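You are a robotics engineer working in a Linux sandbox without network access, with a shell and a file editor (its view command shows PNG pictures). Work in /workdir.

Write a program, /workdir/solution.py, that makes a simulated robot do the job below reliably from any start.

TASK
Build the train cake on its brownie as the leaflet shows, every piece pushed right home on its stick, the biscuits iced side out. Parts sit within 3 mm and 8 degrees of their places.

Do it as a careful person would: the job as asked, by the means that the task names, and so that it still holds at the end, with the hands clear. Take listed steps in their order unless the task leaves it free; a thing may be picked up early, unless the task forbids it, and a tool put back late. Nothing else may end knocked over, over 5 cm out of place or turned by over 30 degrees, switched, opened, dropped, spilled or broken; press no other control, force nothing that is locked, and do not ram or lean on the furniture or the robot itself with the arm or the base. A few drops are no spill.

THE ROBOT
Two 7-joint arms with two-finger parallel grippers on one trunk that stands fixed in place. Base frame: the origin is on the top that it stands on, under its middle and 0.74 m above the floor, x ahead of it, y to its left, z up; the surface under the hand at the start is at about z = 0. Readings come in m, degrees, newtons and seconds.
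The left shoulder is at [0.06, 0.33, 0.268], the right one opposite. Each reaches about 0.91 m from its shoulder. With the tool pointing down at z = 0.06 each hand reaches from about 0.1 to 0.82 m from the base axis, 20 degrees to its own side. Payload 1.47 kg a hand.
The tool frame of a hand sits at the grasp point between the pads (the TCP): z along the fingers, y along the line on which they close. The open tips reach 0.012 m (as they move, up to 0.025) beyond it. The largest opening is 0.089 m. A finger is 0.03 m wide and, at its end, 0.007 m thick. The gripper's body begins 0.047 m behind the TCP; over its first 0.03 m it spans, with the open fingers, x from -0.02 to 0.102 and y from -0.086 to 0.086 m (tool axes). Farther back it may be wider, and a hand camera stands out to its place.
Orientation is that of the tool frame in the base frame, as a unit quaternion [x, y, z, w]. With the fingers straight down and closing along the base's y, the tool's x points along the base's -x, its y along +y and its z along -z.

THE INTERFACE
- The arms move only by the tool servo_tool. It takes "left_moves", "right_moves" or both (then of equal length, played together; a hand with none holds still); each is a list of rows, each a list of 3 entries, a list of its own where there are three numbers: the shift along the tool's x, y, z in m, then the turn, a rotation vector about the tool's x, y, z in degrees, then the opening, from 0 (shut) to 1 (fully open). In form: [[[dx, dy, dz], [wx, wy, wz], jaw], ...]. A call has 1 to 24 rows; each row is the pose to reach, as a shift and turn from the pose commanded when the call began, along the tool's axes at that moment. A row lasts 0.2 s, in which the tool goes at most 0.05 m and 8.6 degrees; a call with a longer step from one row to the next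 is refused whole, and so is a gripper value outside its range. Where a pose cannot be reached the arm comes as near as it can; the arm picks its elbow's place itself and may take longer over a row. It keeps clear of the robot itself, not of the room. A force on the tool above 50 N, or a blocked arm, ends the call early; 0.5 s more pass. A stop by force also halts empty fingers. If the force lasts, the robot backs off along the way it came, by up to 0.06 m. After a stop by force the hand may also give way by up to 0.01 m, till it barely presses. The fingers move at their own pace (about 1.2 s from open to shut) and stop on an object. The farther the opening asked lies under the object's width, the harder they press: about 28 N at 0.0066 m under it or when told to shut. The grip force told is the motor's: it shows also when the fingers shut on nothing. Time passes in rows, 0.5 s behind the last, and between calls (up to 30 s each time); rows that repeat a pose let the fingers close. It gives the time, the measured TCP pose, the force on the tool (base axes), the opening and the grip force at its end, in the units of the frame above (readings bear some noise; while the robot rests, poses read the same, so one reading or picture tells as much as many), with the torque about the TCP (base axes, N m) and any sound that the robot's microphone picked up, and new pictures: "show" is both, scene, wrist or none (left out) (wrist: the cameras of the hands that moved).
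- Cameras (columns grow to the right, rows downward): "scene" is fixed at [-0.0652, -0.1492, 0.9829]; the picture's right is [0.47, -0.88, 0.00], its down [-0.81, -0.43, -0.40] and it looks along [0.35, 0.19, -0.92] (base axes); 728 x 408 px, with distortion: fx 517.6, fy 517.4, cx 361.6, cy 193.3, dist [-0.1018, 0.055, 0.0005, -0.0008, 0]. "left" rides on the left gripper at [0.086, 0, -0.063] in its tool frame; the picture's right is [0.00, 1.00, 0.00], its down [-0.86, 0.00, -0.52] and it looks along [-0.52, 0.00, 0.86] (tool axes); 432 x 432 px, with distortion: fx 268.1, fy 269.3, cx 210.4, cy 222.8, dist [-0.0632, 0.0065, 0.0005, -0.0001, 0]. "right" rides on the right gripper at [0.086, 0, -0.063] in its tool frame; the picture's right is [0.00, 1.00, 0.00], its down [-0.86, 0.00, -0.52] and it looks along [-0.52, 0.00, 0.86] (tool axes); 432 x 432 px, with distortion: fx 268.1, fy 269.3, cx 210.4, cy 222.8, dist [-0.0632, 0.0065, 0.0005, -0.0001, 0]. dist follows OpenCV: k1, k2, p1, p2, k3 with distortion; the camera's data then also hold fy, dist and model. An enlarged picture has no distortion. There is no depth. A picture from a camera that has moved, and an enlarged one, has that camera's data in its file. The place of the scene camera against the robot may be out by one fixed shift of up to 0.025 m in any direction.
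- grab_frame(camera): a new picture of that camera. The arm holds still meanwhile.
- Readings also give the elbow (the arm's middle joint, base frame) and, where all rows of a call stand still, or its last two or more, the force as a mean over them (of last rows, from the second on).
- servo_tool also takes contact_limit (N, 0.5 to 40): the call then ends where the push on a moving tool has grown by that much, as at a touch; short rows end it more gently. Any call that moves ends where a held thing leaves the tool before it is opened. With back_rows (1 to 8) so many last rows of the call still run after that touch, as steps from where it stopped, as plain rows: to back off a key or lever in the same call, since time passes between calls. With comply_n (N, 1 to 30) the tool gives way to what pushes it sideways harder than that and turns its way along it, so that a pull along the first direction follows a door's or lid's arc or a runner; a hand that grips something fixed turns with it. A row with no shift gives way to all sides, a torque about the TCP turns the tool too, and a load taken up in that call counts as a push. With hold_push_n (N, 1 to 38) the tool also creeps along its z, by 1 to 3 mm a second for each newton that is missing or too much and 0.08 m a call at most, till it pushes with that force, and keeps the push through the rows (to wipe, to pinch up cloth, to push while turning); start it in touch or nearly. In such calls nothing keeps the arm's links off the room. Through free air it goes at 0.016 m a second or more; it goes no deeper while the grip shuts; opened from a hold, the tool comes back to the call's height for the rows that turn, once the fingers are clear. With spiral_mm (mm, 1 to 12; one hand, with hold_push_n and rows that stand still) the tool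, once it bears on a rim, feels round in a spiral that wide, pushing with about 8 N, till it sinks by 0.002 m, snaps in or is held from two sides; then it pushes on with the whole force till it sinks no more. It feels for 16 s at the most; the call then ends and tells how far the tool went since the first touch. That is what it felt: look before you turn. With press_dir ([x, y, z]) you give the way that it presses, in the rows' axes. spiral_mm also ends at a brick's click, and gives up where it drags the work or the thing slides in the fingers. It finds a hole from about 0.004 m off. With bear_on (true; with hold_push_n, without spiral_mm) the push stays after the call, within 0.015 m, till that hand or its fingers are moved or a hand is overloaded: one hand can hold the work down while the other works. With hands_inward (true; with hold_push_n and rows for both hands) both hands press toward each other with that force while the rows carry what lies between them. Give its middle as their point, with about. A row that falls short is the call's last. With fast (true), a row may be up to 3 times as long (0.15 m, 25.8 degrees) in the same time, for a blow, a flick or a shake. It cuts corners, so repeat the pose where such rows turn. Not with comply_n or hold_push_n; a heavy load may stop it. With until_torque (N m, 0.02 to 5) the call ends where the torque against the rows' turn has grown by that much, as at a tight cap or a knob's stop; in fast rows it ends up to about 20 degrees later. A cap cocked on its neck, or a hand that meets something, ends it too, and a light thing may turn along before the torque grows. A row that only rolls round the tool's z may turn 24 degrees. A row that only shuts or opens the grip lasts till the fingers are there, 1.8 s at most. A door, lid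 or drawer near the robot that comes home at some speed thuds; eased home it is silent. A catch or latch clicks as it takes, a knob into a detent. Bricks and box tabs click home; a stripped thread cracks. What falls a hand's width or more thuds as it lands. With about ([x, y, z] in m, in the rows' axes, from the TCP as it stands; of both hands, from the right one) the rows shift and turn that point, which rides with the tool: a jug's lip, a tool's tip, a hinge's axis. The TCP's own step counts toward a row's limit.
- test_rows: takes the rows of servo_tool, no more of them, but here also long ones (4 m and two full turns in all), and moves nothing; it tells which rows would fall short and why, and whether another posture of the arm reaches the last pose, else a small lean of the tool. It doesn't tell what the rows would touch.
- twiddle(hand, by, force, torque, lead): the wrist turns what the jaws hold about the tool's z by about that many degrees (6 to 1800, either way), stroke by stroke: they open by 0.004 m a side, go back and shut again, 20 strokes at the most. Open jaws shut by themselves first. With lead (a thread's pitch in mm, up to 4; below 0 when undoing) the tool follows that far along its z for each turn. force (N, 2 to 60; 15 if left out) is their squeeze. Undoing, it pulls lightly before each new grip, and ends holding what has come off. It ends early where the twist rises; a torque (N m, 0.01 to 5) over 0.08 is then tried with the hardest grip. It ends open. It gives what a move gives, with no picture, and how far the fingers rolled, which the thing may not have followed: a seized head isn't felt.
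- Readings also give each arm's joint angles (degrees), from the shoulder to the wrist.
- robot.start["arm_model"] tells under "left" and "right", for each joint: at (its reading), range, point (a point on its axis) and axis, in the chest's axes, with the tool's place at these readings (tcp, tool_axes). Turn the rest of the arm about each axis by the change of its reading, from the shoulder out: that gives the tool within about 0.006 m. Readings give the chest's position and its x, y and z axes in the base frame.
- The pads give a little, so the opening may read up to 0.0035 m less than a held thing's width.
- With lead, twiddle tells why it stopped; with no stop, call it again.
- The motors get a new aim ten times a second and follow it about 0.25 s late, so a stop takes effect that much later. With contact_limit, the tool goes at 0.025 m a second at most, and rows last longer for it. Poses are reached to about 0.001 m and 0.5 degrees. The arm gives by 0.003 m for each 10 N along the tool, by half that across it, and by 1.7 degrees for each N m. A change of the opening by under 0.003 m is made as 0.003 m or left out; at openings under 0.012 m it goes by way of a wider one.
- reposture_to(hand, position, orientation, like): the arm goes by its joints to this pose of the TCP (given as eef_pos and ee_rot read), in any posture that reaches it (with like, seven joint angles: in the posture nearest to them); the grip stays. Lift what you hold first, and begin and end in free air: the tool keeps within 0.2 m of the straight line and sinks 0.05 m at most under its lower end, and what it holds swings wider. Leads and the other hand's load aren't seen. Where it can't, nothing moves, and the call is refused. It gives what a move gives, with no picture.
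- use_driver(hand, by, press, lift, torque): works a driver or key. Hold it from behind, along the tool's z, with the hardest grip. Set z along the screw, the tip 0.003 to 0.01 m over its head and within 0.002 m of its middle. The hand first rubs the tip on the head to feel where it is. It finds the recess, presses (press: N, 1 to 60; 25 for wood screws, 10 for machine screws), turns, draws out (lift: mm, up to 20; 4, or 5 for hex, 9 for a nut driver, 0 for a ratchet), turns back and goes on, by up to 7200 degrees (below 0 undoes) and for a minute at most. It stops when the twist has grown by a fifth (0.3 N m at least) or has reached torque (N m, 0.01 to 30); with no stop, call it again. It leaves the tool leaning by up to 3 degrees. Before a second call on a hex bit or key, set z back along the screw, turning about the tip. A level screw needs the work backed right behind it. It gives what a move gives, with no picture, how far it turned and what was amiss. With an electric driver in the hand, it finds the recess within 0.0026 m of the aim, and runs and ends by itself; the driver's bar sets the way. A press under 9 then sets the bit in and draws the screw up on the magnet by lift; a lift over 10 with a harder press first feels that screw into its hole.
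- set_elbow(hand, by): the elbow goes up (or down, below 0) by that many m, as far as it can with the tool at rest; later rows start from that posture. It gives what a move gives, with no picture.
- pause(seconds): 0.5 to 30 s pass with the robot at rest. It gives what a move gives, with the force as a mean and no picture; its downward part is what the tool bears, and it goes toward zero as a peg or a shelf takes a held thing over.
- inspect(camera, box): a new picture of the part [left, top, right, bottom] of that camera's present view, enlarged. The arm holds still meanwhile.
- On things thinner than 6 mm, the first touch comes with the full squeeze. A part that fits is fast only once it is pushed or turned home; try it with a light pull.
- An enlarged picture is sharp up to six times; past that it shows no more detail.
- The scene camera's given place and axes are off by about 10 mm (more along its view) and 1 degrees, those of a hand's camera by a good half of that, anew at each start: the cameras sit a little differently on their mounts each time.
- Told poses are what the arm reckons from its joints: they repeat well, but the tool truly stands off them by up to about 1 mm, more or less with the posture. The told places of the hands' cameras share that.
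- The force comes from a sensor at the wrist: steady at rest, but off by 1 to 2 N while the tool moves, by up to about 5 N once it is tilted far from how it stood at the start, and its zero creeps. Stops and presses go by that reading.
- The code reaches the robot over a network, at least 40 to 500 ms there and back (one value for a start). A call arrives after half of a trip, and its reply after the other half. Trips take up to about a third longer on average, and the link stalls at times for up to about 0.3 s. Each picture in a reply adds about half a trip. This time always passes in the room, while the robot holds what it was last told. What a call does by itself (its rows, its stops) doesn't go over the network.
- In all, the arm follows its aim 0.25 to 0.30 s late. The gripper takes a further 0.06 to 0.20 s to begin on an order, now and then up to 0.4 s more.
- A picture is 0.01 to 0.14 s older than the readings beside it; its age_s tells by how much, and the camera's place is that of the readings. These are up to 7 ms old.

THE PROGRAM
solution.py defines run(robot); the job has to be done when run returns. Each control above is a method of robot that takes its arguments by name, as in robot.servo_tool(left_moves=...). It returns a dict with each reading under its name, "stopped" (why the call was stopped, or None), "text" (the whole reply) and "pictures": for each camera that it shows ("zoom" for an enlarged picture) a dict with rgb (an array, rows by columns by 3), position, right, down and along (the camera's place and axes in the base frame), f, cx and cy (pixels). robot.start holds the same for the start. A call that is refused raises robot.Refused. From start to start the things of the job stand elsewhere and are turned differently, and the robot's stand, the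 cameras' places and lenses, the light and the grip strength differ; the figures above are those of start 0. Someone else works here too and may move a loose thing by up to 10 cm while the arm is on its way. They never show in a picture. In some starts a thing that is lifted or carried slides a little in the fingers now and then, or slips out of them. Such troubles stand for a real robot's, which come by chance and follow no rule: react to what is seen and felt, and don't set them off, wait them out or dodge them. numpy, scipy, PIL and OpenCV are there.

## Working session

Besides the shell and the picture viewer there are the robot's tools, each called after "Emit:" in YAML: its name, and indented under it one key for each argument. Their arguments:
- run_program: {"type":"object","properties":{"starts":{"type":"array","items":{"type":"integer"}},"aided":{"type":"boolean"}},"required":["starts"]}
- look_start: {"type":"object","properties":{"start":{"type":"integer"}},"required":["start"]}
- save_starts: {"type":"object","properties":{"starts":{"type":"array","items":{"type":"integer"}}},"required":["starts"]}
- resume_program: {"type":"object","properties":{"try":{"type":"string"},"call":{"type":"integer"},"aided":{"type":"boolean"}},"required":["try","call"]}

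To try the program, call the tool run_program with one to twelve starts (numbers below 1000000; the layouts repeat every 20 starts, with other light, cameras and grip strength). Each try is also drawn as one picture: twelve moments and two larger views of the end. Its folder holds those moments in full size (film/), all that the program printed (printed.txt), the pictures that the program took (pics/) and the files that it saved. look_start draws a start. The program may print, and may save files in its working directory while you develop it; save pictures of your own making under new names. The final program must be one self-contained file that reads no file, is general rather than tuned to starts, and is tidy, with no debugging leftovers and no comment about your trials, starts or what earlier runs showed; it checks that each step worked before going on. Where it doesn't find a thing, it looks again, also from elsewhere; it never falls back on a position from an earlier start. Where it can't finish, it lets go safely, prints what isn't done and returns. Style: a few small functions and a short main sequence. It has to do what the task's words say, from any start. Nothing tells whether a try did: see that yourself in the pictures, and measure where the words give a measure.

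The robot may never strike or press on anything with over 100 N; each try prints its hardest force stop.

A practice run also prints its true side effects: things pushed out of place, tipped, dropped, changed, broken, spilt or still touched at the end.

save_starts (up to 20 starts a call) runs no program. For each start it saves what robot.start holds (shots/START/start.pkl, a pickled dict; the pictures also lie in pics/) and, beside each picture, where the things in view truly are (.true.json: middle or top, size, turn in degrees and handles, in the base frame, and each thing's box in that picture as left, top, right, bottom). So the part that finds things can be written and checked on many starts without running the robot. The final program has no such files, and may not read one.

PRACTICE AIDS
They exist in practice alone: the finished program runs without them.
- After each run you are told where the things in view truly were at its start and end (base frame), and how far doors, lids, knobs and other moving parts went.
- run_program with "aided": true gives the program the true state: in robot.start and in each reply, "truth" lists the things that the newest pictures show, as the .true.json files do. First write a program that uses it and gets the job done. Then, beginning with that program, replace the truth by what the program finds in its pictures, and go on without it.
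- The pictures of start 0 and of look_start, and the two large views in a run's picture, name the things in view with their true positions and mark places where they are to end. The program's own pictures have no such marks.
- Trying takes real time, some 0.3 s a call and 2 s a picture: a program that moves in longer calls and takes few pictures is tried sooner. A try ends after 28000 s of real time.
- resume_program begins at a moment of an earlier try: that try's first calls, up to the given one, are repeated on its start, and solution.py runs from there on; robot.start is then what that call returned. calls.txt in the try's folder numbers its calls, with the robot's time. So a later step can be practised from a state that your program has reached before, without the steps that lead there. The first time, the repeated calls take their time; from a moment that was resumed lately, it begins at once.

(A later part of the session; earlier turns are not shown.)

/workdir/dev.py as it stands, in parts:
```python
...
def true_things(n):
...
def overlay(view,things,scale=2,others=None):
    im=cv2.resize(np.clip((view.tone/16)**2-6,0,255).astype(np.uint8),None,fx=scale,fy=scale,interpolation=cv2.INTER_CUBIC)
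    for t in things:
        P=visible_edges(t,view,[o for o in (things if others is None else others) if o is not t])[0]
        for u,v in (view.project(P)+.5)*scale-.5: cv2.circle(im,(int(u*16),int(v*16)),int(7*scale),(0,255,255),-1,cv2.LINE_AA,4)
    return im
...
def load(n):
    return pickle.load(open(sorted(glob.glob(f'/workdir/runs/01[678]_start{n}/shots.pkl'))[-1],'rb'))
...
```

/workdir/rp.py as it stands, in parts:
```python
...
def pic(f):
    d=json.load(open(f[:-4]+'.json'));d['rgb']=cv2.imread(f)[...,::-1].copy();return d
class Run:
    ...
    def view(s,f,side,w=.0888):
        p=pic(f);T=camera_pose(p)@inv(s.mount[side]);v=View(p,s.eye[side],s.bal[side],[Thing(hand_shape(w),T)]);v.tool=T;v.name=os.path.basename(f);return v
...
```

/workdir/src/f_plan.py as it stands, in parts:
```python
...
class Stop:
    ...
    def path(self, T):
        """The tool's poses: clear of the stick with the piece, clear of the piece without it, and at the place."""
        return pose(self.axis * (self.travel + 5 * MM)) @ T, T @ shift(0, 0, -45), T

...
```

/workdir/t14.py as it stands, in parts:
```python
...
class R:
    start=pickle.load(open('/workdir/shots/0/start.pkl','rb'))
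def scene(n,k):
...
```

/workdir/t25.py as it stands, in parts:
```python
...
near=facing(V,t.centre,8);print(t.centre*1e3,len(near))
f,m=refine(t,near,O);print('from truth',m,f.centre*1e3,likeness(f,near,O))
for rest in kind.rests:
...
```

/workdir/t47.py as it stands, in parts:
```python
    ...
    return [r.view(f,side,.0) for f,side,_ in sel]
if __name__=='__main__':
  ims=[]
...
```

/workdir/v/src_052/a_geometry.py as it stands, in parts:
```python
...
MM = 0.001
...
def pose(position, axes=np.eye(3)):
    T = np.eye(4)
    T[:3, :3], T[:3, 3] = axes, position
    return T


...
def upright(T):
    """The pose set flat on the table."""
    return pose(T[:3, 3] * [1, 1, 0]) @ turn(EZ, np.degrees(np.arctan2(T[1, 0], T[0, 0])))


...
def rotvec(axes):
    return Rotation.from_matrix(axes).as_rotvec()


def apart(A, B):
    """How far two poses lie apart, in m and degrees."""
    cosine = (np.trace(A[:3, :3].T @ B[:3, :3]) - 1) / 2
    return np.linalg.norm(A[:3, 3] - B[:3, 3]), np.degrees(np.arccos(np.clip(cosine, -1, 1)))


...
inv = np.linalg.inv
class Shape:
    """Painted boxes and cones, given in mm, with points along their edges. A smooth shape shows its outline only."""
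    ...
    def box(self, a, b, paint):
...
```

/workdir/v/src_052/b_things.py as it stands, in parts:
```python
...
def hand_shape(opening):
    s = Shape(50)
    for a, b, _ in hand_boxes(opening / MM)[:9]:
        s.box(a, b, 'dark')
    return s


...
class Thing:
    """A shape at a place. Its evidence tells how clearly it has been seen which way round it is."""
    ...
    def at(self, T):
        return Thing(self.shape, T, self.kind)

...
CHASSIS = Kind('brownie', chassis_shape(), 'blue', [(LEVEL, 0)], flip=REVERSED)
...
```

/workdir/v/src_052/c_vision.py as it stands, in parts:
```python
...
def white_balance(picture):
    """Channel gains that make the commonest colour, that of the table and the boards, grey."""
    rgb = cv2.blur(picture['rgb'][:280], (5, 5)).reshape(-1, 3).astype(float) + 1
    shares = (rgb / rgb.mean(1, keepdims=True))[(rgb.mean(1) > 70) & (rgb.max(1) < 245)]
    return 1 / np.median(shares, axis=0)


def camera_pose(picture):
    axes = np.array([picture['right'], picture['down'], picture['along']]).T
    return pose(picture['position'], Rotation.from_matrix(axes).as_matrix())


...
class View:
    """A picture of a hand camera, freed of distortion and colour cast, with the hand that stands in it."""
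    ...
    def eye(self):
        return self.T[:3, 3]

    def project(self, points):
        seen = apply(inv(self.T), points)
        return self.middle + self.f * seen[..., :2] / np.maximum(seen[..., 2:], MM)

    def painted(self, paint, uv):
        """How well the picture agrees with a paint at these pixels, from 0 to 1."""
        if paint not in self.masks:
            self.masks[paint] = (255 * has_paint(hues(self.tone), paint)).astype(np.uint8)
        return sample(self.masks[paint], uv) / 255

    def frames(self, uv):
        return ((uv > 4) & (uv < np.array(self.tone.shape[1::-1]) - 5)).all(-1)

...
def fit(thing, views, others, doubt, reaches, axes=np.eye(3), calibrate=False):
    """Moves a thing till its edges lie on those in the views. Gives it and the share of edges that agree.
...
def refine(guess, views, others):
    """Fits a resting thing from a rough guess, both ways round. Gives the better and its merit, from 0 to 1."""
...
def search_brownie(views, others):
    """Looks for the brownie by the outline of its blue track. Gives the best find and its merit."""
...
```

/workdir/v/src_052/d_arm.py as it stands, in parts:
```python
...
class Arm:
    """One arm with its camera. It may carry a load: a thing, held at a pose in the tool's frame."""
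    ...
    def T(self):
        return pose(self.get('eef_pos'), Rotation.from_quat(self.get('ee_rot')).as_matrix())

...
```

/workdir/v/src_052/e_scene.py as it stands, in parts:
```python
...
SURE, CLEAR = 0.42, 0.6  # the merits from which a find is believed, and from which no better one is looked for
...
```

View /workdir/runs/052_start101/film.png

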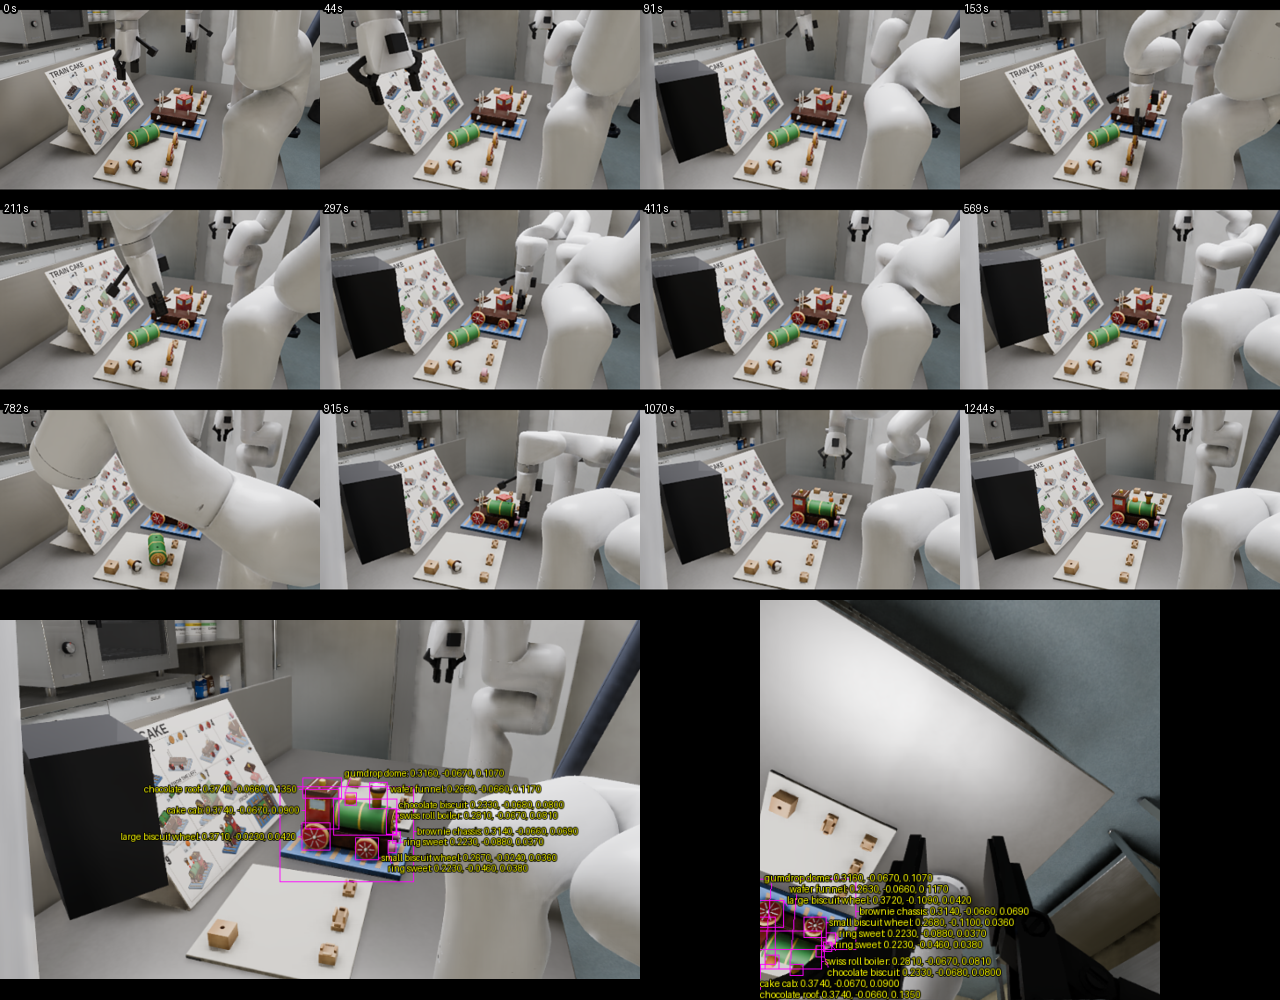

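```bash
cd /workdir; awk '/===== boiler [0-9]/,/===== cab/' runs/052_start101/log.txt | cut -c1-230; cat runs/052_start101/printed.txt | head
```

```text
1265 ===== boiler 486.40 563.40
1284       flips 0.85 0.82 0.55
1284   recheck boiler 0.85 @[381.5 101.8 31.8] d<[0.6 -0.4 -0.0] [0.2 -0.1 0.2]>
1284     evidence 0.34 1.00 0.89
1284   confirm brownie 0.76 @[314.3 -66.1 69.0] d<[1.2 -0.1 0.7] [-0.1 0.0 0.1]>
1284   confirm boiler 0.84 @[381.4 101.7 31.8] d<[-0.1 -0.1 0.1] [-0.2 -0.0 0.0]>
1284   confirm funnel 0.74 @[356.9 228.6 18.2] d<[-0.3 -0.4 -0.3] [0.3 0.5 0.6]>
1285 plan left 2.01 grasp 0.00 strain [0.4 1.1] crowd [0.3 0.2] checks 6 <[377.6 95.0 34.2] az 60 lean 0 to 125> <[288.0 -66.5 82.4] az -179 lean 0 to -91>
1293   confirm boiler 0.97 @[381.4 102.1 31.8] d<[-0.1 0.3 0.1] [-0.2 0.2 -0.1]>
1297   confirm boiler 0.92 @[381.6 102.4 31.6] d<[0.1 0.7 -0.1] [-0.2 0.2 -0.1]>
     (d051)
1310   grip 47.20 48.7/2.2 48.7/2.5 48.7/2.5 48.7/3.3
1320   holes 0.21
1320   in hand 0.42 12 @[9.3 0.2 -6.6] d<[0.6 0.2 -8.4] [-2.5 6.5 -0.3]> 0.10
     (d052)
1328     evidence 0.89 1.00 0.31
1328 no plan 1 1
1328 plan left 4.12 grasp 0 strain [1.0] crowd [3.1] checks 2 <[290.3 -66.9 81.2] az -179 lean 7 to 162>
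1339   confirm brownie 0.77 @[313.5 -66.6 68.2] d<[0.5 -0.5 -0.0] [-0.0 -0.1 0.0]>
1343   holes 0.06
1343   in hand 0.00 12 @[-2.7 0.2 -7.7] d<[-10.8 0.0 2.4] [0.5 25.6 -0.1]> 0.00
     (d053)
1343 TROUBLE the boiler is not to be seen in the fingers
1355   base 0.78 @[313.7 -66.5 68.1] d<[0.6 -0.5 -0.1] [-0.1 0.1 -0.0]> [77.7]
     (d054)
1356   seated boiler 0.32 5 <[-0.8 -0.8 8.6] [0.1 -1.7 0.4]>
     (d055)
1379   base 0.60 @[313.3 -66.1 68.1] d<[-0.6 0.4 0.0] [0.0 0.2 0.1]> [60.5 59.8]
     (d056)
1380   seated boiler 0.15 5 <[-0.2 -0.1 1.3] [-1.0 -0.2 0.6]>
     (d057)
1397   recheck boiler 0.08 @[286.8 -64.2 77.1] d<[6.2 2.1 -2.5] [-0.5 -2.9 -1.8]>
1422       flips 0.70 0.68 0.45
1422   search boiler 0.70 @[376.8 103.2 31.7]
1422     evidence 0.31 -0.00 0.45
1443       flips 0.82 0.80 0.55
1443   recheck boiler 0.82 @[378.3 103.0 31.7] d<[1.5 -0.1 -0.2] [1.2 0.4 -0.5]>
1443     evidence 0.45 1.00 0.90
1443   confirm brownie 0.78 @[314.4 -66.2 68.8] d<[1.3 -0.1 0.7] [0.0 -0.2 0.0]>
1443   confirm funnel 0.64 @[357.2 228.7 17.9] d<[0.0 -0.5 -0.5] [0.0 0.2 -0.6]>
1443   confirm boiler 0.82 @[377.7 101.8 30.1] d<[-0.7 -1.3 -1.5] [0.0 1.0 0.1]>
1444 plan left 2.02 grasp 0.00 strain [0.4 1.1] crowd [0.4 0.2] checks 6 <[374.4 96.3 34.1] az 60 lean 0 to 22> <[288.4 -66.4 82.4] az -179 lean 0 to -0>
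1452   confirm boiler 0.96 @[378.3 102.9 31.0] d<[-0.1 -0.1 -0.6] [-0.4 0.1 -0.0]>
1456   confirm boiler 0.06 @[378.6 102.4 31.9] d<[0.3 -0.7 0.3] [-0.2 0.4 0.6]>
     (d058)
1456 TROUBLE the boiler has been moved
1472   recheck boiler 0.00 @[372.2 104.3 34.4] d<[-5.0 0.8 1.6] [8.0 -3.2 8.9]>
1497       flips 0.68 0.67 0.15
1497   search boiler 0.68 @[302.9 159.3 32.8]
1497     evidence 0.90 0.00 0.15
1511       flips 0.73 0.73 -0.25
1511   recheck boiler 0.73 @[309.9 145.7 32.7] d<[0.2 0.5 -0.1] [-0.6 -1.2 -179.5]>
1511     evidence 0.15 -1.00 0.11
1538     evidence 0.11 1.00 0.28
1539   confirm brownie 0.77 @[314.7 -65.7 68.8] d<[1.6 0.3 0.7] [-0.0 -0.2 0.1]>
1539   confirm funnel 0.82 @[356.9 229.1 18.2] d<[-0.3 -0.0 -0.3] [0.2 0.5 -0.2]>
1539   confirm boiler 0.74 @[309.3 145.3 32.1] d<[-0.5 -0.4 -0.6] [-0.6 1.0 -0.4]>
1539 plan left 2.74 grasp 1.40 strain [0.1 1.1] crowd [0.2 0.0] checks 11 <[306.4 152.8 43.1] az -64 lean 0 to 70> <[288.4 -66.4 90.4] az -179 lean 0 to -0>
1545   confirm boiler 0.81 @[309.7 147.1 30.3] d<[-0.1 1.5 -2.2] [1.8 0.7 -0.4]>
1548   confirm boiler 0.68 @[310.3 146.5 31.2] d<[0.5 0.8 -1.6] [0.1 -0.1 -0.4]>
     (d059)
1563   grip 47.20 48.4/2.5 48.4/1.9 48.4/2.1 48.4/1.8
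1570   holes 0.30
1570   in hand 0.70 12 @[8.2 0.0 13.4] d<[0.5 0.1 2.4] [-0.4 -0.0 -0.2]> 1.20
     (d060)
1572     evidence 0.28 1.00 -0.16
1572 plan left 3.34 grasp 0 strain [0.4] crowd [3.0] checks 2 <[288.0 -66.5 93.3] az 0 lean 1 to -83>
1581   confirm brownie 0.85 @[314.0 -66.5 68.4] d<[0.7 -0.5 0.3] [-0.0 -0.0 -0.0]>
1586   holes 0.31
1586   in hand 0.82 12 @[-7.2 -0.0 15.3] d<[0.3 -0.1 1.9] [-1.0 0.0 0.2]> 1.80
     (d061)
1588   base 0.88 @[314.0 -66.2 67.7] d<[0.7 -0.3 -0.5] [-0.1 0.0 0.0]> [87.5]
     (d062)
1593   holes 0.32
1593   in hand 0.79 12 @[-7.4 0.1 15.3] d<[-0.2 0.1 -0.0] [-0.1 -0.1 -0.0]> 2.10
     (d063)
1595   base 0.88 @[313.8 -66.3 67.6] d<[-0.4 -0.1 -0.1] [-0.0 0.1 0.0]> [88.2]
     (d064)
1601     out 24.40 push -0.00 side [0.0 -0.2 0.0] g 1.50 [0.6 -0.0 0.2]
1604     out 21.40 push 0.10 side [0.1 -0.1 -0.0] g 1.80 [0.7 0.1 -0.1]
1611     out 18.40 push 1.60 side [-0.3 -0.2 0.0] g 1.50 [0.3 -0.2 0.2]
1617     out 15.40 push 0.90 side [0.2 -0.2 -0.0] g 2.20 [0.2 0.0 -0.0]
1623     out 3.00 push 2.50 side [0.2 0.1 -0.0] g 2.60 [0.9 -0.1 0.8]
1623   felt to 3.00
1631   base 0.90 @[313.9 -66.3 67.5] d<[0.1 0.0 -0.1] [-0.0 0.0 0.0]> [90.3]
     (d065)
1632   seated boiler 0.78 5 <[0.2 0.0 1.2] [-0.2 -0.2 0.2]>
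     (d066)
1632 ===== boiler door 856.90 734.20
1652       flips 0.73 0.61 0.72
1652   recheck chocolate biscuit 0.73 @[319.2 -396.0 41.8] d<[-0.8 -1.2 1.0] [0.0 -0.6 1.2]>
1652     evidence 0.93 1.00 1.07
1652   confirm brownie 0.77 @[312.3 -68.0 69.1] d<[-1.0 -1.6 1.6] [0.1 -0.5 -0.0]>
1652   confirm cab 0.75 @[310.7 -202.7 42.2] d<[-0.8 0.4 -0.1] [0.0 0.4 0.2]>
1652   confirm roof 0.87 @[436.9 -269.2 21.0] d<[-0.8 -2.0 -0.0] [-0.8 -0.4 -0.3]>
1652   confirm chocolate biscuit 0.53 @[319.1 -394.1 41.2] d<[-0.1 1.9 -0.7] [-0.0 0.3 -0.6]>
1652   confirm gumdrop 0.85 @[291.2 -269.2 28.1] d<[-1.0 0.6 -0.1] [-0.2 0.3 0.0]>
1656 plan right 4.66 grasp 2.07 strain [0.0 0.1] crowd [0.0 2.5] checks 335 <[307.6 -396.1 53.3] az 1 lean 0 to 1> <[220.1 -67.7 94.6] az 1 lean 1 to 1>
1661   confirm chocolate biscuit 0.94 @[320.2 -395.0 41.3] d<[1.0 1.0 -0.6] [-0.0 -0.2 -0.5]>
1664   confirm chocolate biscuit 0.88 @[319.9 -394.8 41.0] d<[0.7 1.1 -0.9] [0.0 -0.3 -0.5]>
     (d067)
1679   grip 43.80 47.6/9.1 47.6/9.8 47.6/9.8 47.6/9.7
1685   in hand 0.91 1 @[11.3 0.0 11.7] d<[-0.0 0.0 0.2] [0.0 -0.1 -0.1]> 9.70
     (d068)
1686     evidence 1.07 1.00 1.34
1686 plan right 3.42 grasp 0 strain [0.1] crowd [3.3] checks 6 <[220.4 -67.6 94.8] az 1 lean 0 to 28>
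1699   confirm brownie 0.87 @[313.8 -65.7 68.8] d<[-0.1 0.9 1.3] [0.3 -0.1 -0.1]>
1704   in hand 0.84 6 @[11.2 0.0 11.8] d<[-0.0 0.0 0.2] [-0.0 0.2 0.1]> 9.80
     (d069)
1706   base 0.89 @[281.0 -66.6 80.3] d<[-0.1 0.1 0.9] [0.0 0.1 0.1]> [89.5]
     (d070)
1711   in hand 0.82 6 @[11.2 0.0 12.2] d<[-0.0 -0.0 0.3] [-0.0 0.6 -0.1]> 9.70
     (d071)
1712   base 0.91 @[281.0 -66.4 80.6] d<[-0.1 0.3 1.2] [-0.0 0.1 0.1]> [91.2]
     (d072)
1719     out 18 push -0.20 side [0.0 -0.2 -0.1] g 9.60 [0.2 -0.2 -0.4]
1721     out 15 push 0.10 side [0.0 -0.3 -0.1] g 9.50 [-0.2 -0.7 -0.7]
1726     out 12 push 0.59 side [-0.0 -0.1 -0.9] g 9.60 [0.1 -0.5 -1.0]
1733     out 9 push -0.01 side [-0.0 -0.0 -0.7] g 9.50 [-0.0 -0.6 0.1]
1740     out 3 push -0.10 side [-0.0 -0.1 -0.7] g 9.80 [-0.0 -0.8 -0.5]
1746     out 1.50 push 0.09 side [-0.0 0.0 -0.8] g 9.70 [-0.5 -0.2 -0.5]
1752     out 0.00 push 0.09 side [-0.0 0.0 -0.7] g 9.70 [-0.4 -0.0 -1.0]
1760     out -1.50 push 2.00 side [-0.0 -0.1 -0.8] g 9.60 [-0.2 -0.4 -0.4]
1769     out -3 push 4.81 side [0.0 0.2 1.1] g 9.30 [-1.3 -0.4 -0.7]
1769   felt to -3
1780   base 0.92 @[281.5 -66.3 80.1] d<[0.4 0.4 0.7] [0.0 0.1 0.5]> [91.5]
     (d073)
1781   seated boiler door 0.67 5 <[0.2 -0.0 -2.5] [0.3 1.2 0.0]>
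     (d074)
1781 ===== cab 864.90 930.90
```

```bash
cd /workdir; python - <<'E'
import cv2,numpy as np,glob
fs=sorted(glob.glob('runs/052_start91/pics/*left.png'))[1:7]
ims=[cv2.imread(f) for f in fs]
cv2.imwrite('v/m.jpg',np.vstack([np.hstack(ims[:3]),np.hstack(ims[3:6])]))
print(fs)
E
cat rp.py
```

```text
['runs/052_start91/pics/007_left.png', 'runs/052_start91/pics/010_left.png', 'runs/052_start91/pics/012_left.png', 'runs/052_start91/pics/015_left.png', 'runs/052_start91/pics/017_left.png', 'runs/052_start91/pics/020_left.png']
"""views from a run's pics folder"""
from dev import *
import os,re
def pic(f):
    d=json.load(open(f[:-4]+'.json'));d['rgb']=cv2.imread(f)[...,::-1].copy();return d
class Run:
    def __init__(s,run):
        s.dir=f'/workdir/runs/{run}';s.n=int(run.split('start')[1]);s.files=sorted(glob.glob(s.dir+'/pics/*.png'),key=lambda f:int(os.path.basename(f).split('_')[0]))
        st=pickle.load(open(f'/workdir/shots/{s.n%20}/start.pkl','rb'))
        class R: start=st
        s.mount={k:Arm(R,k).mount for k in('left','right')}
        f=s.dir+'/eyes.pkl'
        if os.path.exists(f): s.eye,s.bal=pickle.load(open(f,'rb'));return
        s.eye,s.bal={},{};C=[t for t in true_things(s.n) if t.kind is CHASSIS][0]
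        for side in s.mount:
            fs=[x for x in s.files if x.endswith(side+'.png')][1:6];s.bal[side]=white_balance(pic(fs[0]));s.eye[side]=np.eye(4)
            V=[s.view(x,side) for x in fs]
            c,q=fit(C,V,[],(20,20,2,.5,.5,10),(10,8,8,6,5,4,3,2,1.5,1,.7),calibrate=True);s.eye[side]=inv(V[0].told)@V[0].T;print(side,q,s.eye[side][:3,3]*1e3)
        pickle.dump((s.eye,s.bal),open(f,'wb'))
    def view(s,f,side,w=.0888):
        p=pic(f);T=camera_pose(p)@inv(s.mount[side]);v=View(p,s.eye[side],s.bal[side],[Thing(hand_shape(w),T)]);v.tool=T;v.name=os.path.basename(f);return v
    def zooms(s,point,far=.3):
        """zoom pictures centred on a point"""
        out=[]
        for f in s.files:
            if 'zoom' in f:
                p=json.load(open(f[:-4]+'.json'));x=apply(inv(camera_pose(p)),point)
                if 0<x[2]<far and np.hypot(p['cx']+p['f']*x[0]/x[2]-216,p['cy']+p['f']*x[1]/x[2]-216)<70 and p['f']/x[2]>4500: out.append(f)
        return out
```

View /workdir/v/m.jpg

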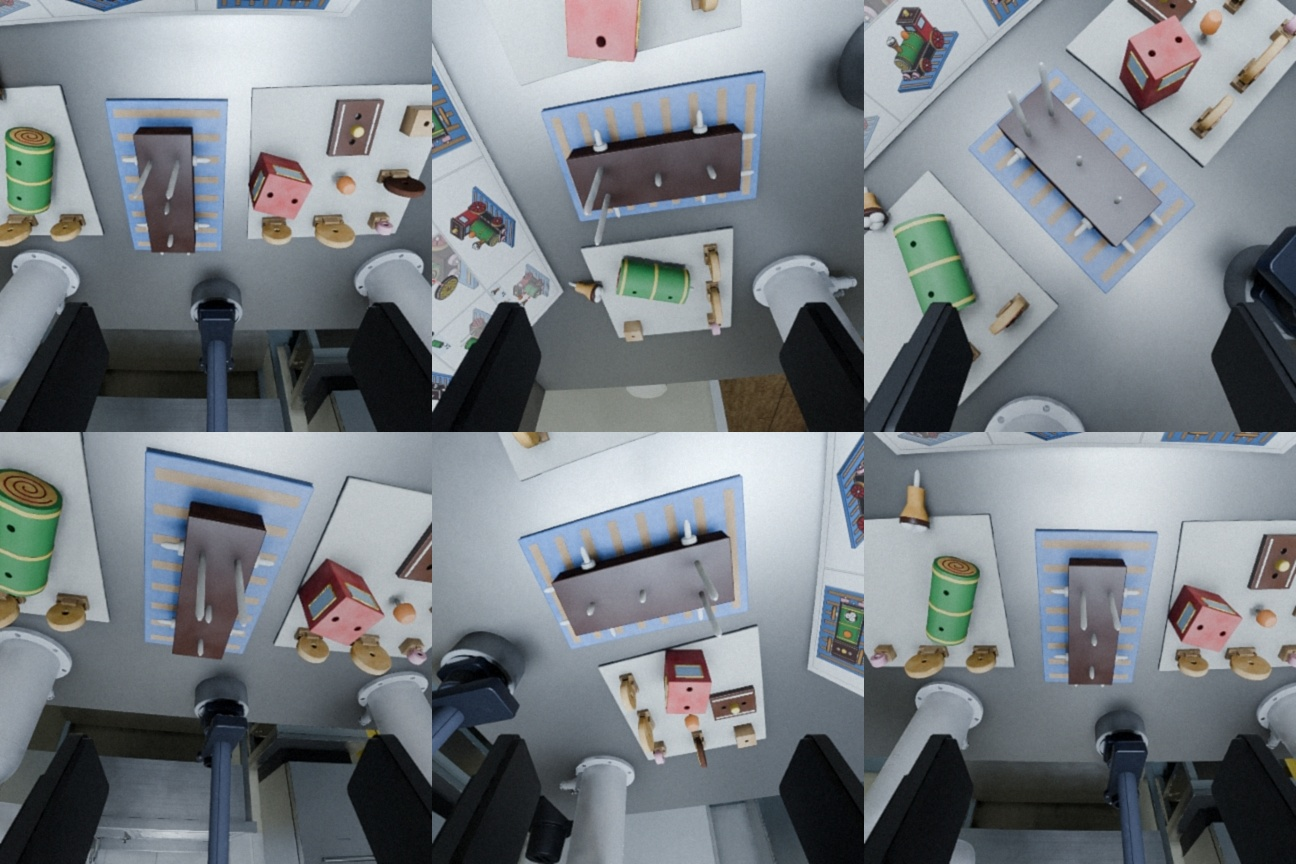

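```bash
cd /workdir; export OMP_NUM_THREADS=1 OPENBLAS_NUM_THREADS=1; cat > t49.py <<'E'
"""calibration replay: t49.py RUN_startN…"""
from rp import *
st=pickle.load(open('/workdir/shots/0/start.pkl','rb'))
class R: start=st
def calviews(run,side,k=0):
    fs=sorted(glob.glob(f'/workdir/runs/{run}/pics/*{side}.png'),key=lambda f:int(os.path.basename(f).split('_')[0]))[1+5*k:6+5*k]
    bal=white_balance(pic(fs[0]));mount=Arm(R,side).mount
    return [View(pic(f),np.eye(4),bal,[Thing(hand_shape(.0888),camera_pose(pic(f))@inv(mount))]) for f in fs]
if __name__=='__main__':
  run=sys.argv[1];V=calviews(run,'left');C=[t for t in true_things(int(run.split('start')[1])) if t.kind is CHASSIS][0]
  def rep(tag,b,q): E=inv(V[0].told)@V[0].T;print(tag,'%.2f'%q,(b.T-C.T)[:3,3]*1e3,np.degrees(rotvec(b.T[:3,:3]@C.T[:3,:3].T)),'eye',E[:3,3]*1e3,np.degrees(rotvec(E[:3,:3])))
  b,m=search_brownie(V[:1],[]);rep('search',b,m)
  ims=[overlay(v,[b],1) for v in V]
  for r in (10,8,6,4,3):
    b,q=fit(b,V,[],(20,20,2,.5,.5,10),(r,),calibrate=True);rep('r%d'%r,b,q)
  ims+=[overlay(v,[b],1) for v in V]
  V=calviews(run,'left');b,q=fit(C,V,[],(20,20,2,.5,.5,10),(14,14,10,10,8,8,6,5,4,3,2,1.5,1,.7),calibrate=True);rep('from truth',b,q)
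  cv2.imwrite('v/m.jpg',np.vstack([np.hstack(ims[:5]),np.hstack(ims[5:])])[...,::-1])
E
python t49.py 052_start91; cp v/m.jpg v/m1.jpg; cat m.py; python m.py 052_start101 51 52 58 59 60 61 63 66; grep -h holes runs/05[02]_start*/log.txt | awk '{print $3}' | sort -n | uniq -c | tr '\n' ' '
```

```text
search 0.71 [ 7.45 -9.79 15.56] [-0.65 -0.08  0.49] eye [0. 0. 0.] [-0. -0.  0.]
r10 0.18 [11.82 -6.87  9.49] [-1.24 -0.56 -3.44] eye [ 6.56 -2.17  5.49] [ 0.22 -1.89  3.54]
r8 0.34 [14.24 -9.24  8.17] [-1.73 -0.61 -3.62] eye [ 7.55 -4.32  5.39] [ 0.21 -1.81  3.94]
r6 0.38 [14.39 -9.44  7.31] [-1.6  -0.61 -3.51] eye [ 8.27 -4.72  5.82] [ 0.27 -1.86  3.74]
r4 0.40 [14.39 -9.56  6.16] [-1.49 -0.63 -3.33] eye [ 8.6  -5.24  6.43] [ 0.32 -1.86  3.52]
r3 0.41 [14.39 -9.59  5.74] [-1.46 -0.66 -3.26] eye [ 8.75 -5.17  6.63] [ 0.38 -1.86  3.43]
from truth 0.72 [-0.91  1.02  3.23] [-0.12  0.24 -0.41] eye [-4.97 -1.85 15.35] [-0.27 -0.93  0.44]
import sys,cv2,numpy as np
d=sys.argv[1];ids=sys.argv[2:]
ims=[cv2.resize(cv2.imread(f'runs/{d}/d{int(i):03d}.jpg'),(500,500)) for i in ids]
for im,i in zip(ims,ids): cv2.putText(im,i,(5,25),0,.8,(0,0,255),2)
c=min(3,len(ims))
while len(ims)%c: ims.append(ims[0]*0)
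cv2.imwrite('v/m.jpg',np.vstack([np.hstack(ims[i:i+c]) for i in range(0,len(ims),c)]))
      1 0.06       1 0.21       2 0.23       1 0.25       1 0.27       2 0.29       1 0.30       1 0.31       2 0.32       1 0.40       1 0.41       2 0.43       1 0.44       1 0.45       1 0.46       3 0.47       1 0.48       1 0.49       2 0.50       2 0.51       2 0.52       2 0.53       3 0.54       4 0.56       6 0.57       6 0.58       6 0.59       6 0.60       5 0.61       4 0.62       2 0.63       2 0.64 
```

View /workdir/v/m1.jpg

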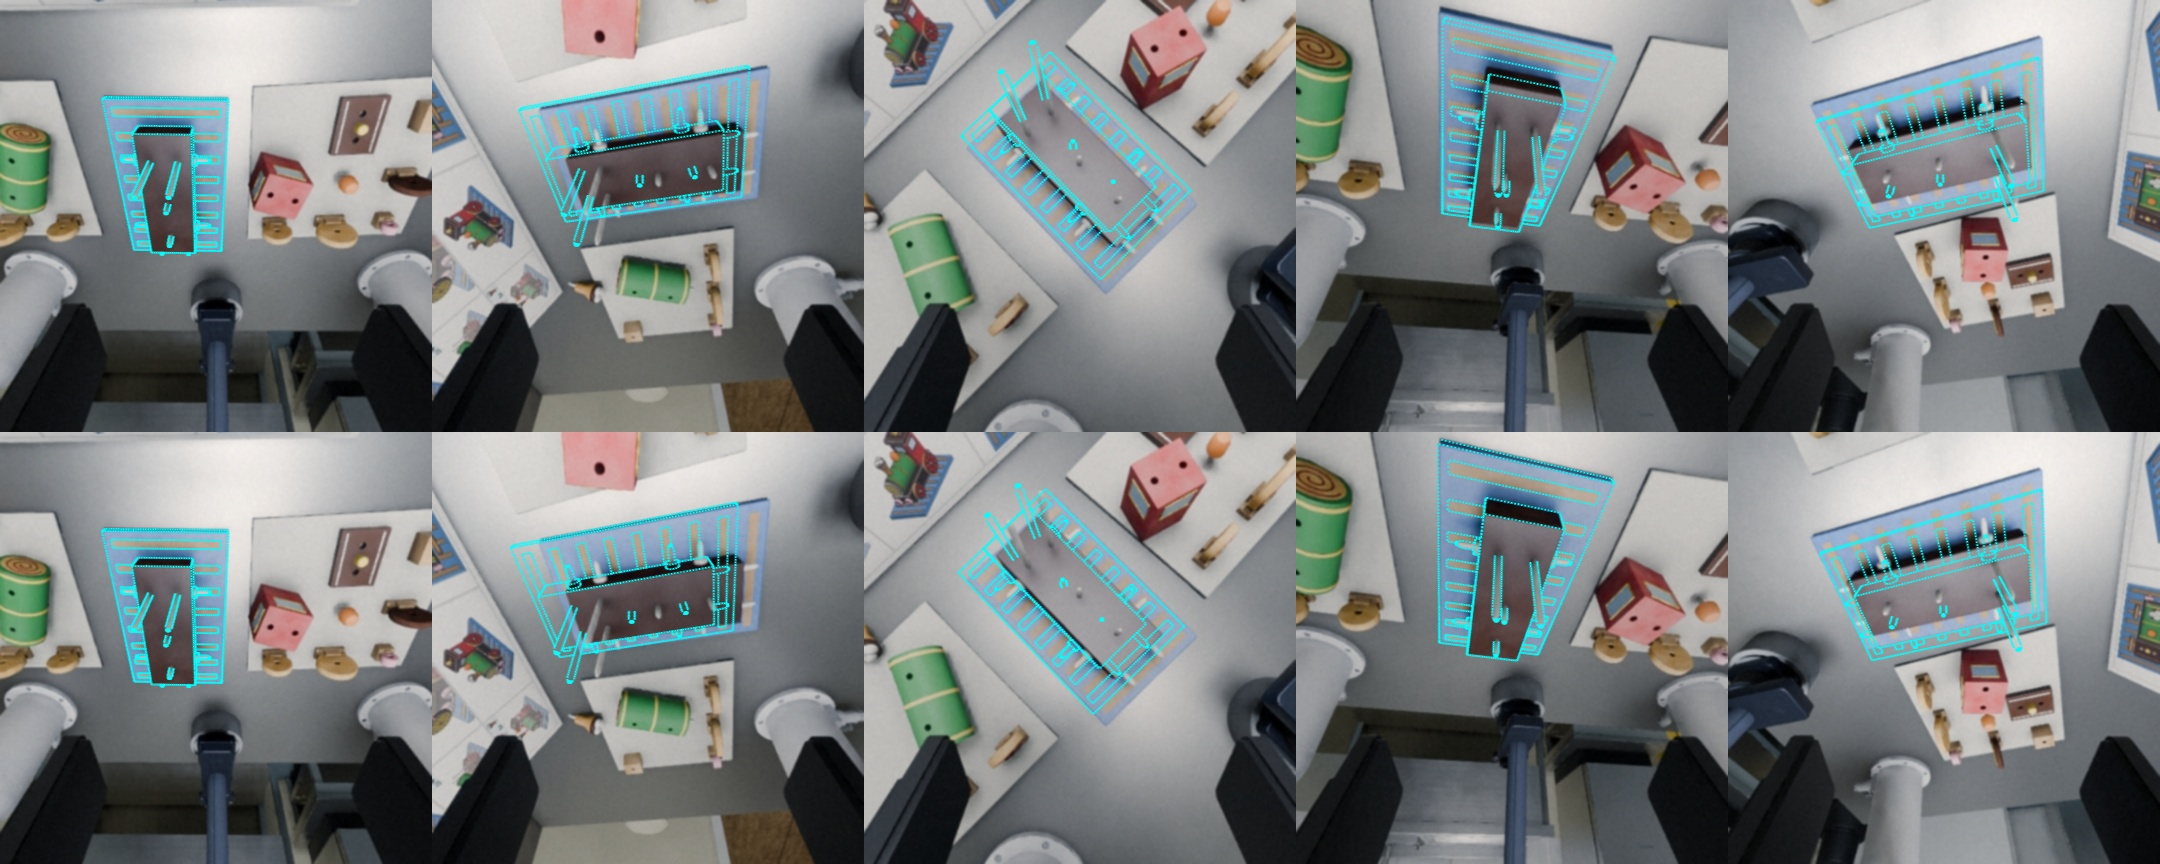

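View /workdir/v/m.jpg

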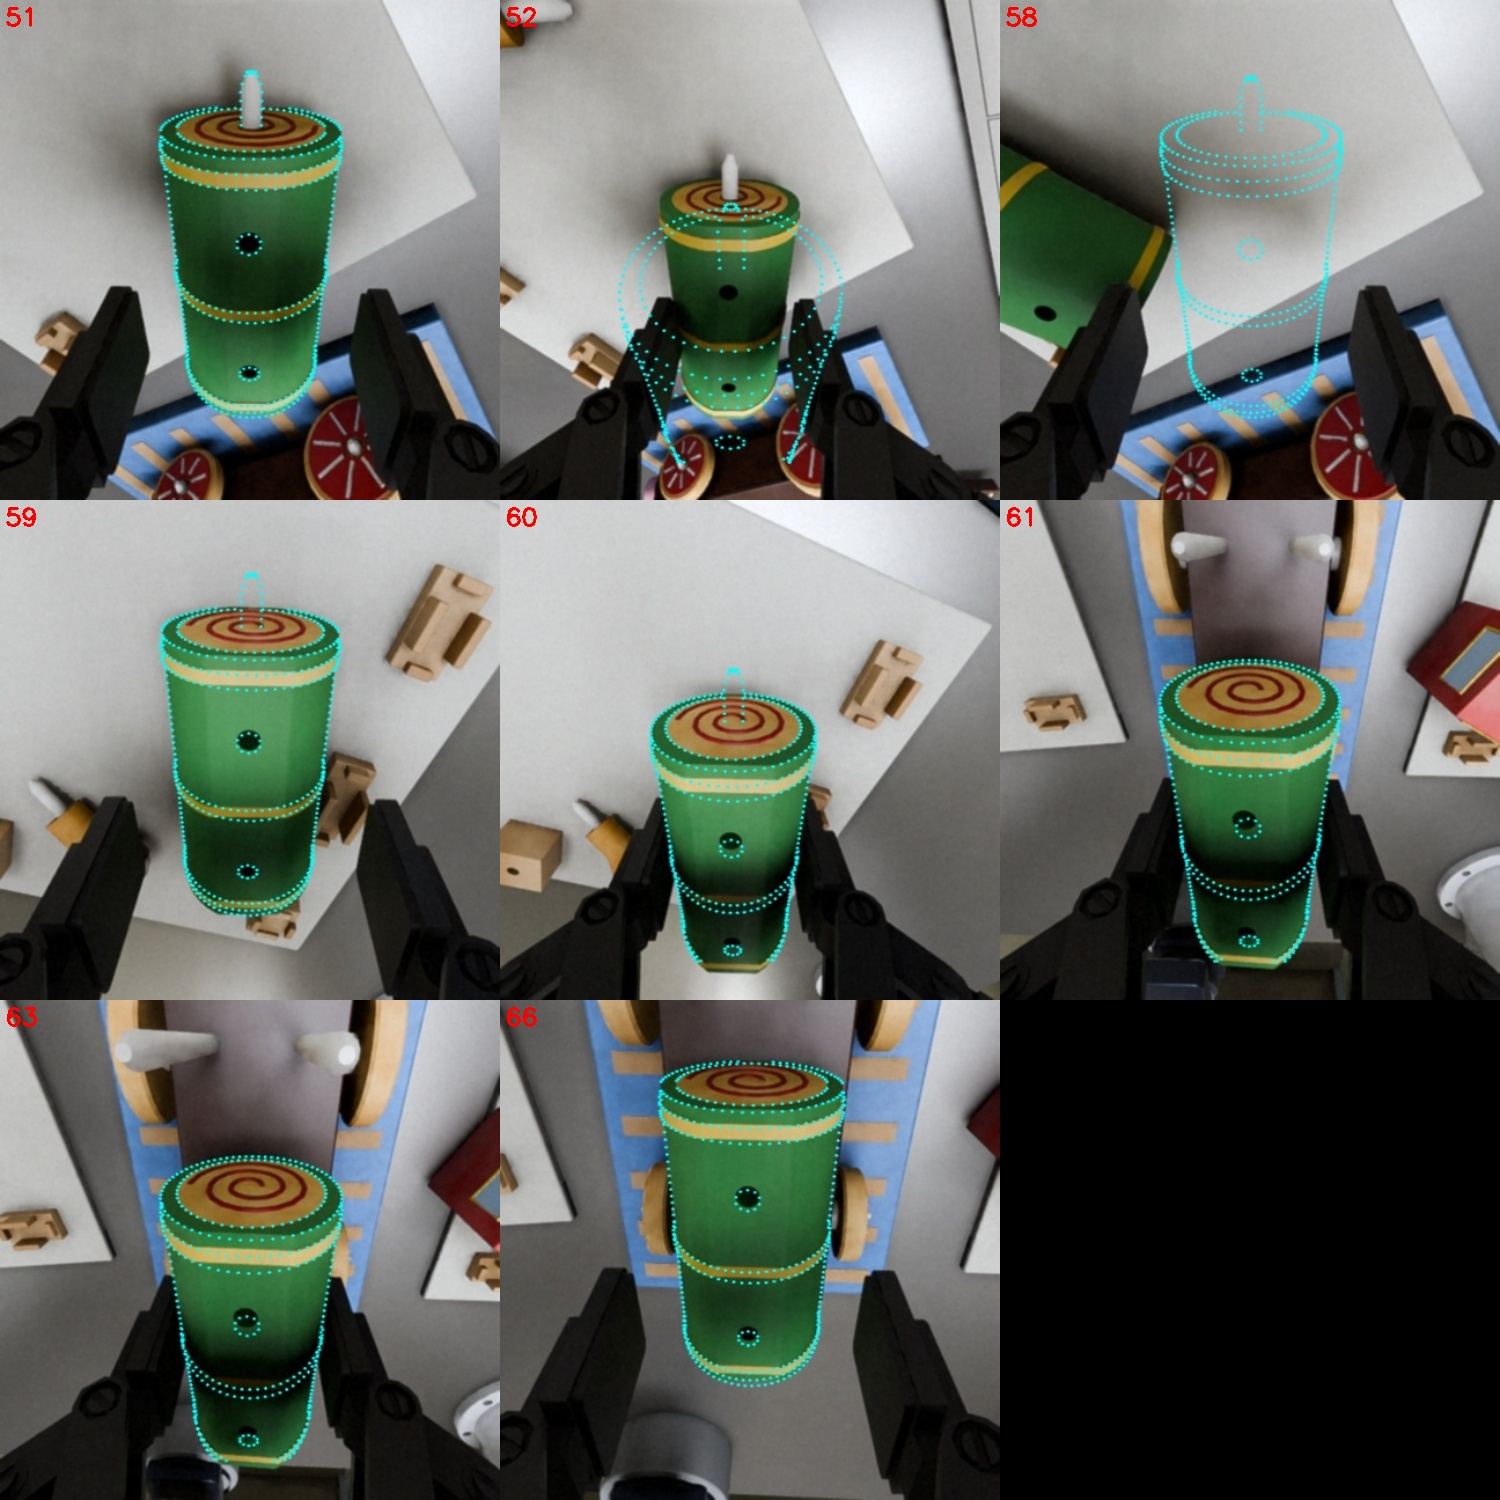

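```bash
cd /workdir; export OMP_NUM_THREADS=1 OPENBLAS_NUM_THREADS=1; grep -h "calibrated" runs/0[345]*/log.txt | python -c "
import sys,re,numpy as np
R=np.array([[float(x) for x in re.findall(r'-?\d+\.\d+',l)] for l in sys.stdin]);R=np.unique(R,axis=0)
print(len(R));g=R[R[:,0]>.5];print('q',np.sort(R[:,0])[:30]);print('eye sd',g[:,4:].std(0),'max',abs(g[:,4:]).max(0))"
cat > t50.py <<'E'
"""capture range of the calibration: t50.py SCHEME RUN_startN…"""
from t49 import *
def plain():
    s=Shape(3);s.box([-119.2,-74.5,0],[119.2,74.5,12],'blue');s.box([-92.7,-32.9,25],[84.6,32.9,55.6],'brown');return s
D=(20,20,2,.5,.5,10)
def finish(b,V):
    b,_=fit(b,V,[],D,(10,8,6,4,3),calibrate=True)
    b=b.at(upright(refine(b,V,[])[0].T))
    return fit(b,V,[],D,(3,2,1.5,1,.7),calibrate=True)
def old(b,V): return finish(b,V)
def coarse(b,V):
    t,_=fit(Thing(plain(),b.T),V,[],D,(36,30,24,18,14),calibrate=True);return finish(b.at(t.T),V)
def wide(b,V):
    t,_=fit(b,V,[],D,(36,30,24,18,14),calibrate=True);return finish(t,V)
if __name__=='__main__':
  rng=np.random.default_rng(0)
  for run in sys.argv[2:]:
    V=calviews(run,'left');C=[t for t in true_things(int(run.split('start')[1])) if t.kind is CHASSIS][0]
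    b,q=fit(C,V,[],D,(14,10,8,6,4,3,2,1),calibrate=True);true=[v.T for v in V];out=[]
    for k in range(2):
        e=rng.normal(size=6);e[[0,1,3,4]]*=np.sqrt(4)/np.linalg.norm(e[[0,1,3,4]]);e[2]=np.sign(e[2])
        E=pose(e[:3]*[8,8,18]*MM,Rotation.from_rotvec(np.radians(e[3:]*1.2)).as_matrix())
        for v,T in zip(V,true): v.T=v.told=T@E
        b0,m=search_brownie(V[:1],[])
        if m<SURE: out.append('nosearch');continue
        for name in sys.argv[1].split(','):
            for v in V: v.T=v.told
            t=time.time();b1,q1=globals()[name](b0,V);out.append('%s %.2f %.1f'%(name,q1,apart(V[0].T,true[0])[0]*1e3))
    print(run,'%.2f'%q,' | '.join(out),flush=True)
E
(timeout 560 python t50.py old,coarse,wide 052_start91 052_start90 052_start92 052_start93 > v/o0.txt 2>&1 & timeout 560 python t50.py old,coarse,wide 052_start94 052_start95 052_start96 052_start97 > v/o1.txt 2>&1; wait); cat v/o0.txt v/o1.txt
```

```text
223
q [0.37 0.38 0.42 0.42 0.44 0.7  0.72 0.73 0.73 0.73 0.74 0.74 0.74 0.74
 0.74 0.74 0.74 0.74 0.74 0.75 0.75 0.75 0.75 0.75 0.75 0.75 0.75 0.75
 0.75 0.75]
eye sd [4.08476327 3.48926899 6.48180967] max [ 9.6  9.1 16.5]
052_start91 0.72 old 0.72 0.2 | coarse 0.72 0.1 | wide 0.72 0.1 | nosearch
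052_start90 0.76 old 0.75 0.1 | coarse 0.76 0.1 | wide 0.75 0.1 | old 0.75 0.1 | coarse 0.76 0.1 | wide 0.75 0.1
052_start92 0.78 old 0.77 0.1 | coarse 0.77 0.1 | wide 0.77 0.1 | old 0.38 17.4 | coarse 0.77 0.1 | wide 0.77 0.1
052_start93 0.81 old 0.80 0.1 | coarse 0.80 0.1 | wide 0.80 0.1 | old 0.36 19.0 | coarse 0.80 0.1 | wide 0.80 0.1
052_start94 0.78 old 0.78 0.1 | coarse 0.78 0.1 | wide 0.78 0.1 | old 0.78 0.1 | coarse 0.78 0.1 | wide 0.78 0.1
052_start95 0.76 old 0.76 0.1 | coarse 0.76 0.1 | wide 0.76 0.1 | old 0.16 31.6 | coarse 0.76 0.1 | wide 0.76 0.1
052_start96 0.83 old 0.83 0.1 | coarse 0.83 0.1 | wide 0.83 0.1 | old 0.32 28.8 | coarse 0.83 0.1 | wide 0.83 0.1
052_start97 0.81 old 0.80 0.3 | coarse 0.80 0.4 | wide 0.80 0.3 | old 0.37 19.3 | coarse 0.80 0.4 | wide 0.80 0.3
```

```bash
cd /workdir; export OMP_NUM_THREADS=1 OPENBLAS_NUM_THREADS=1; sed -i "s/if m<SURE: out.append('nosearch');continue/out.append('m %.2f dz %.0f'%(m,e[2]*18))\n        if b0 is None: continue/; s/default_rng(0)/default_rng(int(sys.argv[2][-1]))/; s/range(2)/range(3)/" t50.py
(timeout 570 python t50.py coarse,wide 052_start91 052_start98 052_start99 052_start100 050_start67 > v/o0.txt 2>&1 & timeout 570 python t50.py coarse,wide 052_start101 050_start70 050_start71 050_start75 050_start83 > v/o1.txt 2>&1; wait); cat v/o0.txt v/o1.txt
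```

```text
052_start91 0.72 m 0.71 dz 18 | coarse 0.72 0.1 | wide 0.72 0.1 | m 0.71 dz 18 | coarse 0.72 0.1 | wide 0.72 0.1 | m 0.72 dz -18 | coarse 0.72 0.1 | wide 0.72 0.2
052_start98 0.81 m 0.70 dz 18 | coarse 0.80 0.1 | wide 0.81 0.1 | m 0.70 dz -18 | coarse 0.80 0.1 | wide 0.80 0.1 | m 0.69 dz -18 | coarse 0.80 0.2 | wide 0.81 0.1
052_start99 0.81 m 0.71 dz 18 | coarse 0.80 0.1 | wide 0.80 0.1 | m 0.72 dz -18 | coarse 0.80 0.1 | wide 0.80 0.1 | m 0.72 dz 18 | coarse 0.80 0.1 | wide 0.80 0.2
052_start100 0.82 m 0.76 dz 18 | coarse 0.81 0.2 | wide 0.81 0.1 | m 0.76 dz -18 | coarse 0.81 0.1 | wide 0.81 0.1 | m 0.75 dz -18 | coarse 0.81 0.1 | wide 0.81 0.2
050_start67 0.80 m 0.74 dz 18 | coarse 0.80 0.1 | wide 0.80 0.1 | m 0.74 dz 18 | coarse 0.80 0.1 | wide 0.80 0.1 | m 0.76 dz -18 | coarse 0.80 0.1 | wide 0.80 0.1
052_start101 0.83 m 0.69 dz 18 | coarse 0.82 0.2 | wide 0.82 0.3 | m 0.69 dz 18 | coarse 0.82 0.2 | wide 0.82 0.2 | m 0.70 dz -18 | coarse 0.82 0.2 | wide 0.82 0.3
050_start70 0.76 m 0.66 dz 18 | coarse 0.75 0.1 | wide 0.75 0.1 | m 0.65 dz -18 | coarse 0.75 0.1 | wide 0.76 0.1 | m 0.66 dz -18 | coarse 0.75 0.1 | wide 0.75 0.1
050_start71 0.82 m 0.74 dz 18 | coarse 0.80 0.1 | wide 0.80 0.1 | m 0.75 dz -18 | coarse 0.80 0.1 | wide 0.80 0.1 | m 0.75 dz 18 | coarse 0.80 0.1 | wide 0.81 0.1
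050_start75 0.77 m 0.70 dz 18 | coarse 0.76 0.1 | wide 0.76 0.1 | m 0.00 dz -18 | m 0.70 dz -18 | coarse 0.76 0.1 | wide 0.76 0.1
050_start83 0.81 m 0.75 dz 18 | coarse 0.80 0.1 | wide 0.81 0.1 | m 0.75 dz 18 | coarse 0.81 0.1 | wide 0.80 0.1 | m 0.75 dz -18 | coarse 0.80 0.1 | wide 0.80 0.1
```

```bash
cd /workdir; export OMP_NUM_THREADS=1 OPENBLAS_NUM_THREADS=1; cat > t51.py <<'E'
from t49 import *
corner, step = np.array([0.05, -0.5, 0.012]), 2 * MM
points = corner + step * np.stack(np.meshgrid(range(300), range(500), [0]), -1)[:, :, 0]
def sides(view):
    uv = view.project(points)
    blue = (view.painted('blue', uv) * view.frames(uv) > 0.5).astype(np.uint8)
    blue = cv2.morphologyEx(blue, cv2.MORPH_CLOSE, np.ones((9, 9)))
    S=[np.sort(cv2.minAreaRect(c)[1])*2-(149,238) for c in cv2.findContours(blue, cv2.RETR_EXTERNAL, cv2.CHAIN_APPROX_SIMPLE)[0]]
    return min(S,key=lambda s:abs(s).max()).round()
for run in sys.argv[1:]:
    print(run,*[sides(calviews(run,s)[0]) for s in ('left','right') if len(glob.glob(f'runs/{run}/pics/*{s}.png'))>5])
E
python t51.py $(ls runs | grep -E '^05[02]_start')
```

```text
050_start67 [ 1. -2.] [4. 6.]
050_start70 [3. 2.] [5. 6.]
050_start71 [2. 5.] [0. 1.]
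050_start75 [ 1. -0.] [5. 6.]
050_start76 [3. 5.] [1. 1.]
050_start81 [ 9. 14.] [-1. -4.]
050_start82 [3. 5.] [3. 3.]
050_start83 [ 6. 10.] [6. 8.]
050_start84 [-0. -2.] [6. 9.]
050_start85 [1. 1.] [3. 6.]
050_start86 [ 7. 12.] [ 7. 11.]
050_start87 [5. 8.] [4. 6.]
052_start100 [5. 7.] [3. 4.]
052_start101 [2. 2.] [2. 1.]
052_start90 [ 8. 10.] [ 2. -1.]
052_start91 [11. 18.]
052_start92 [5. 6.] [6. 8.]
052_start93 [3. 3.] [12. 20.]
052_start94 [3. 6.] [1. 2.]
052_start95 [20. 17.] [21. 16.]
052_start96 [0. 2.] [3. 6.]
052_start97 [2. 2.] [ 7. 11.]
052_start98 [4. 3.] [3. 3.]
052_start99 [ 0. -0.] [ 1. -0.]
```

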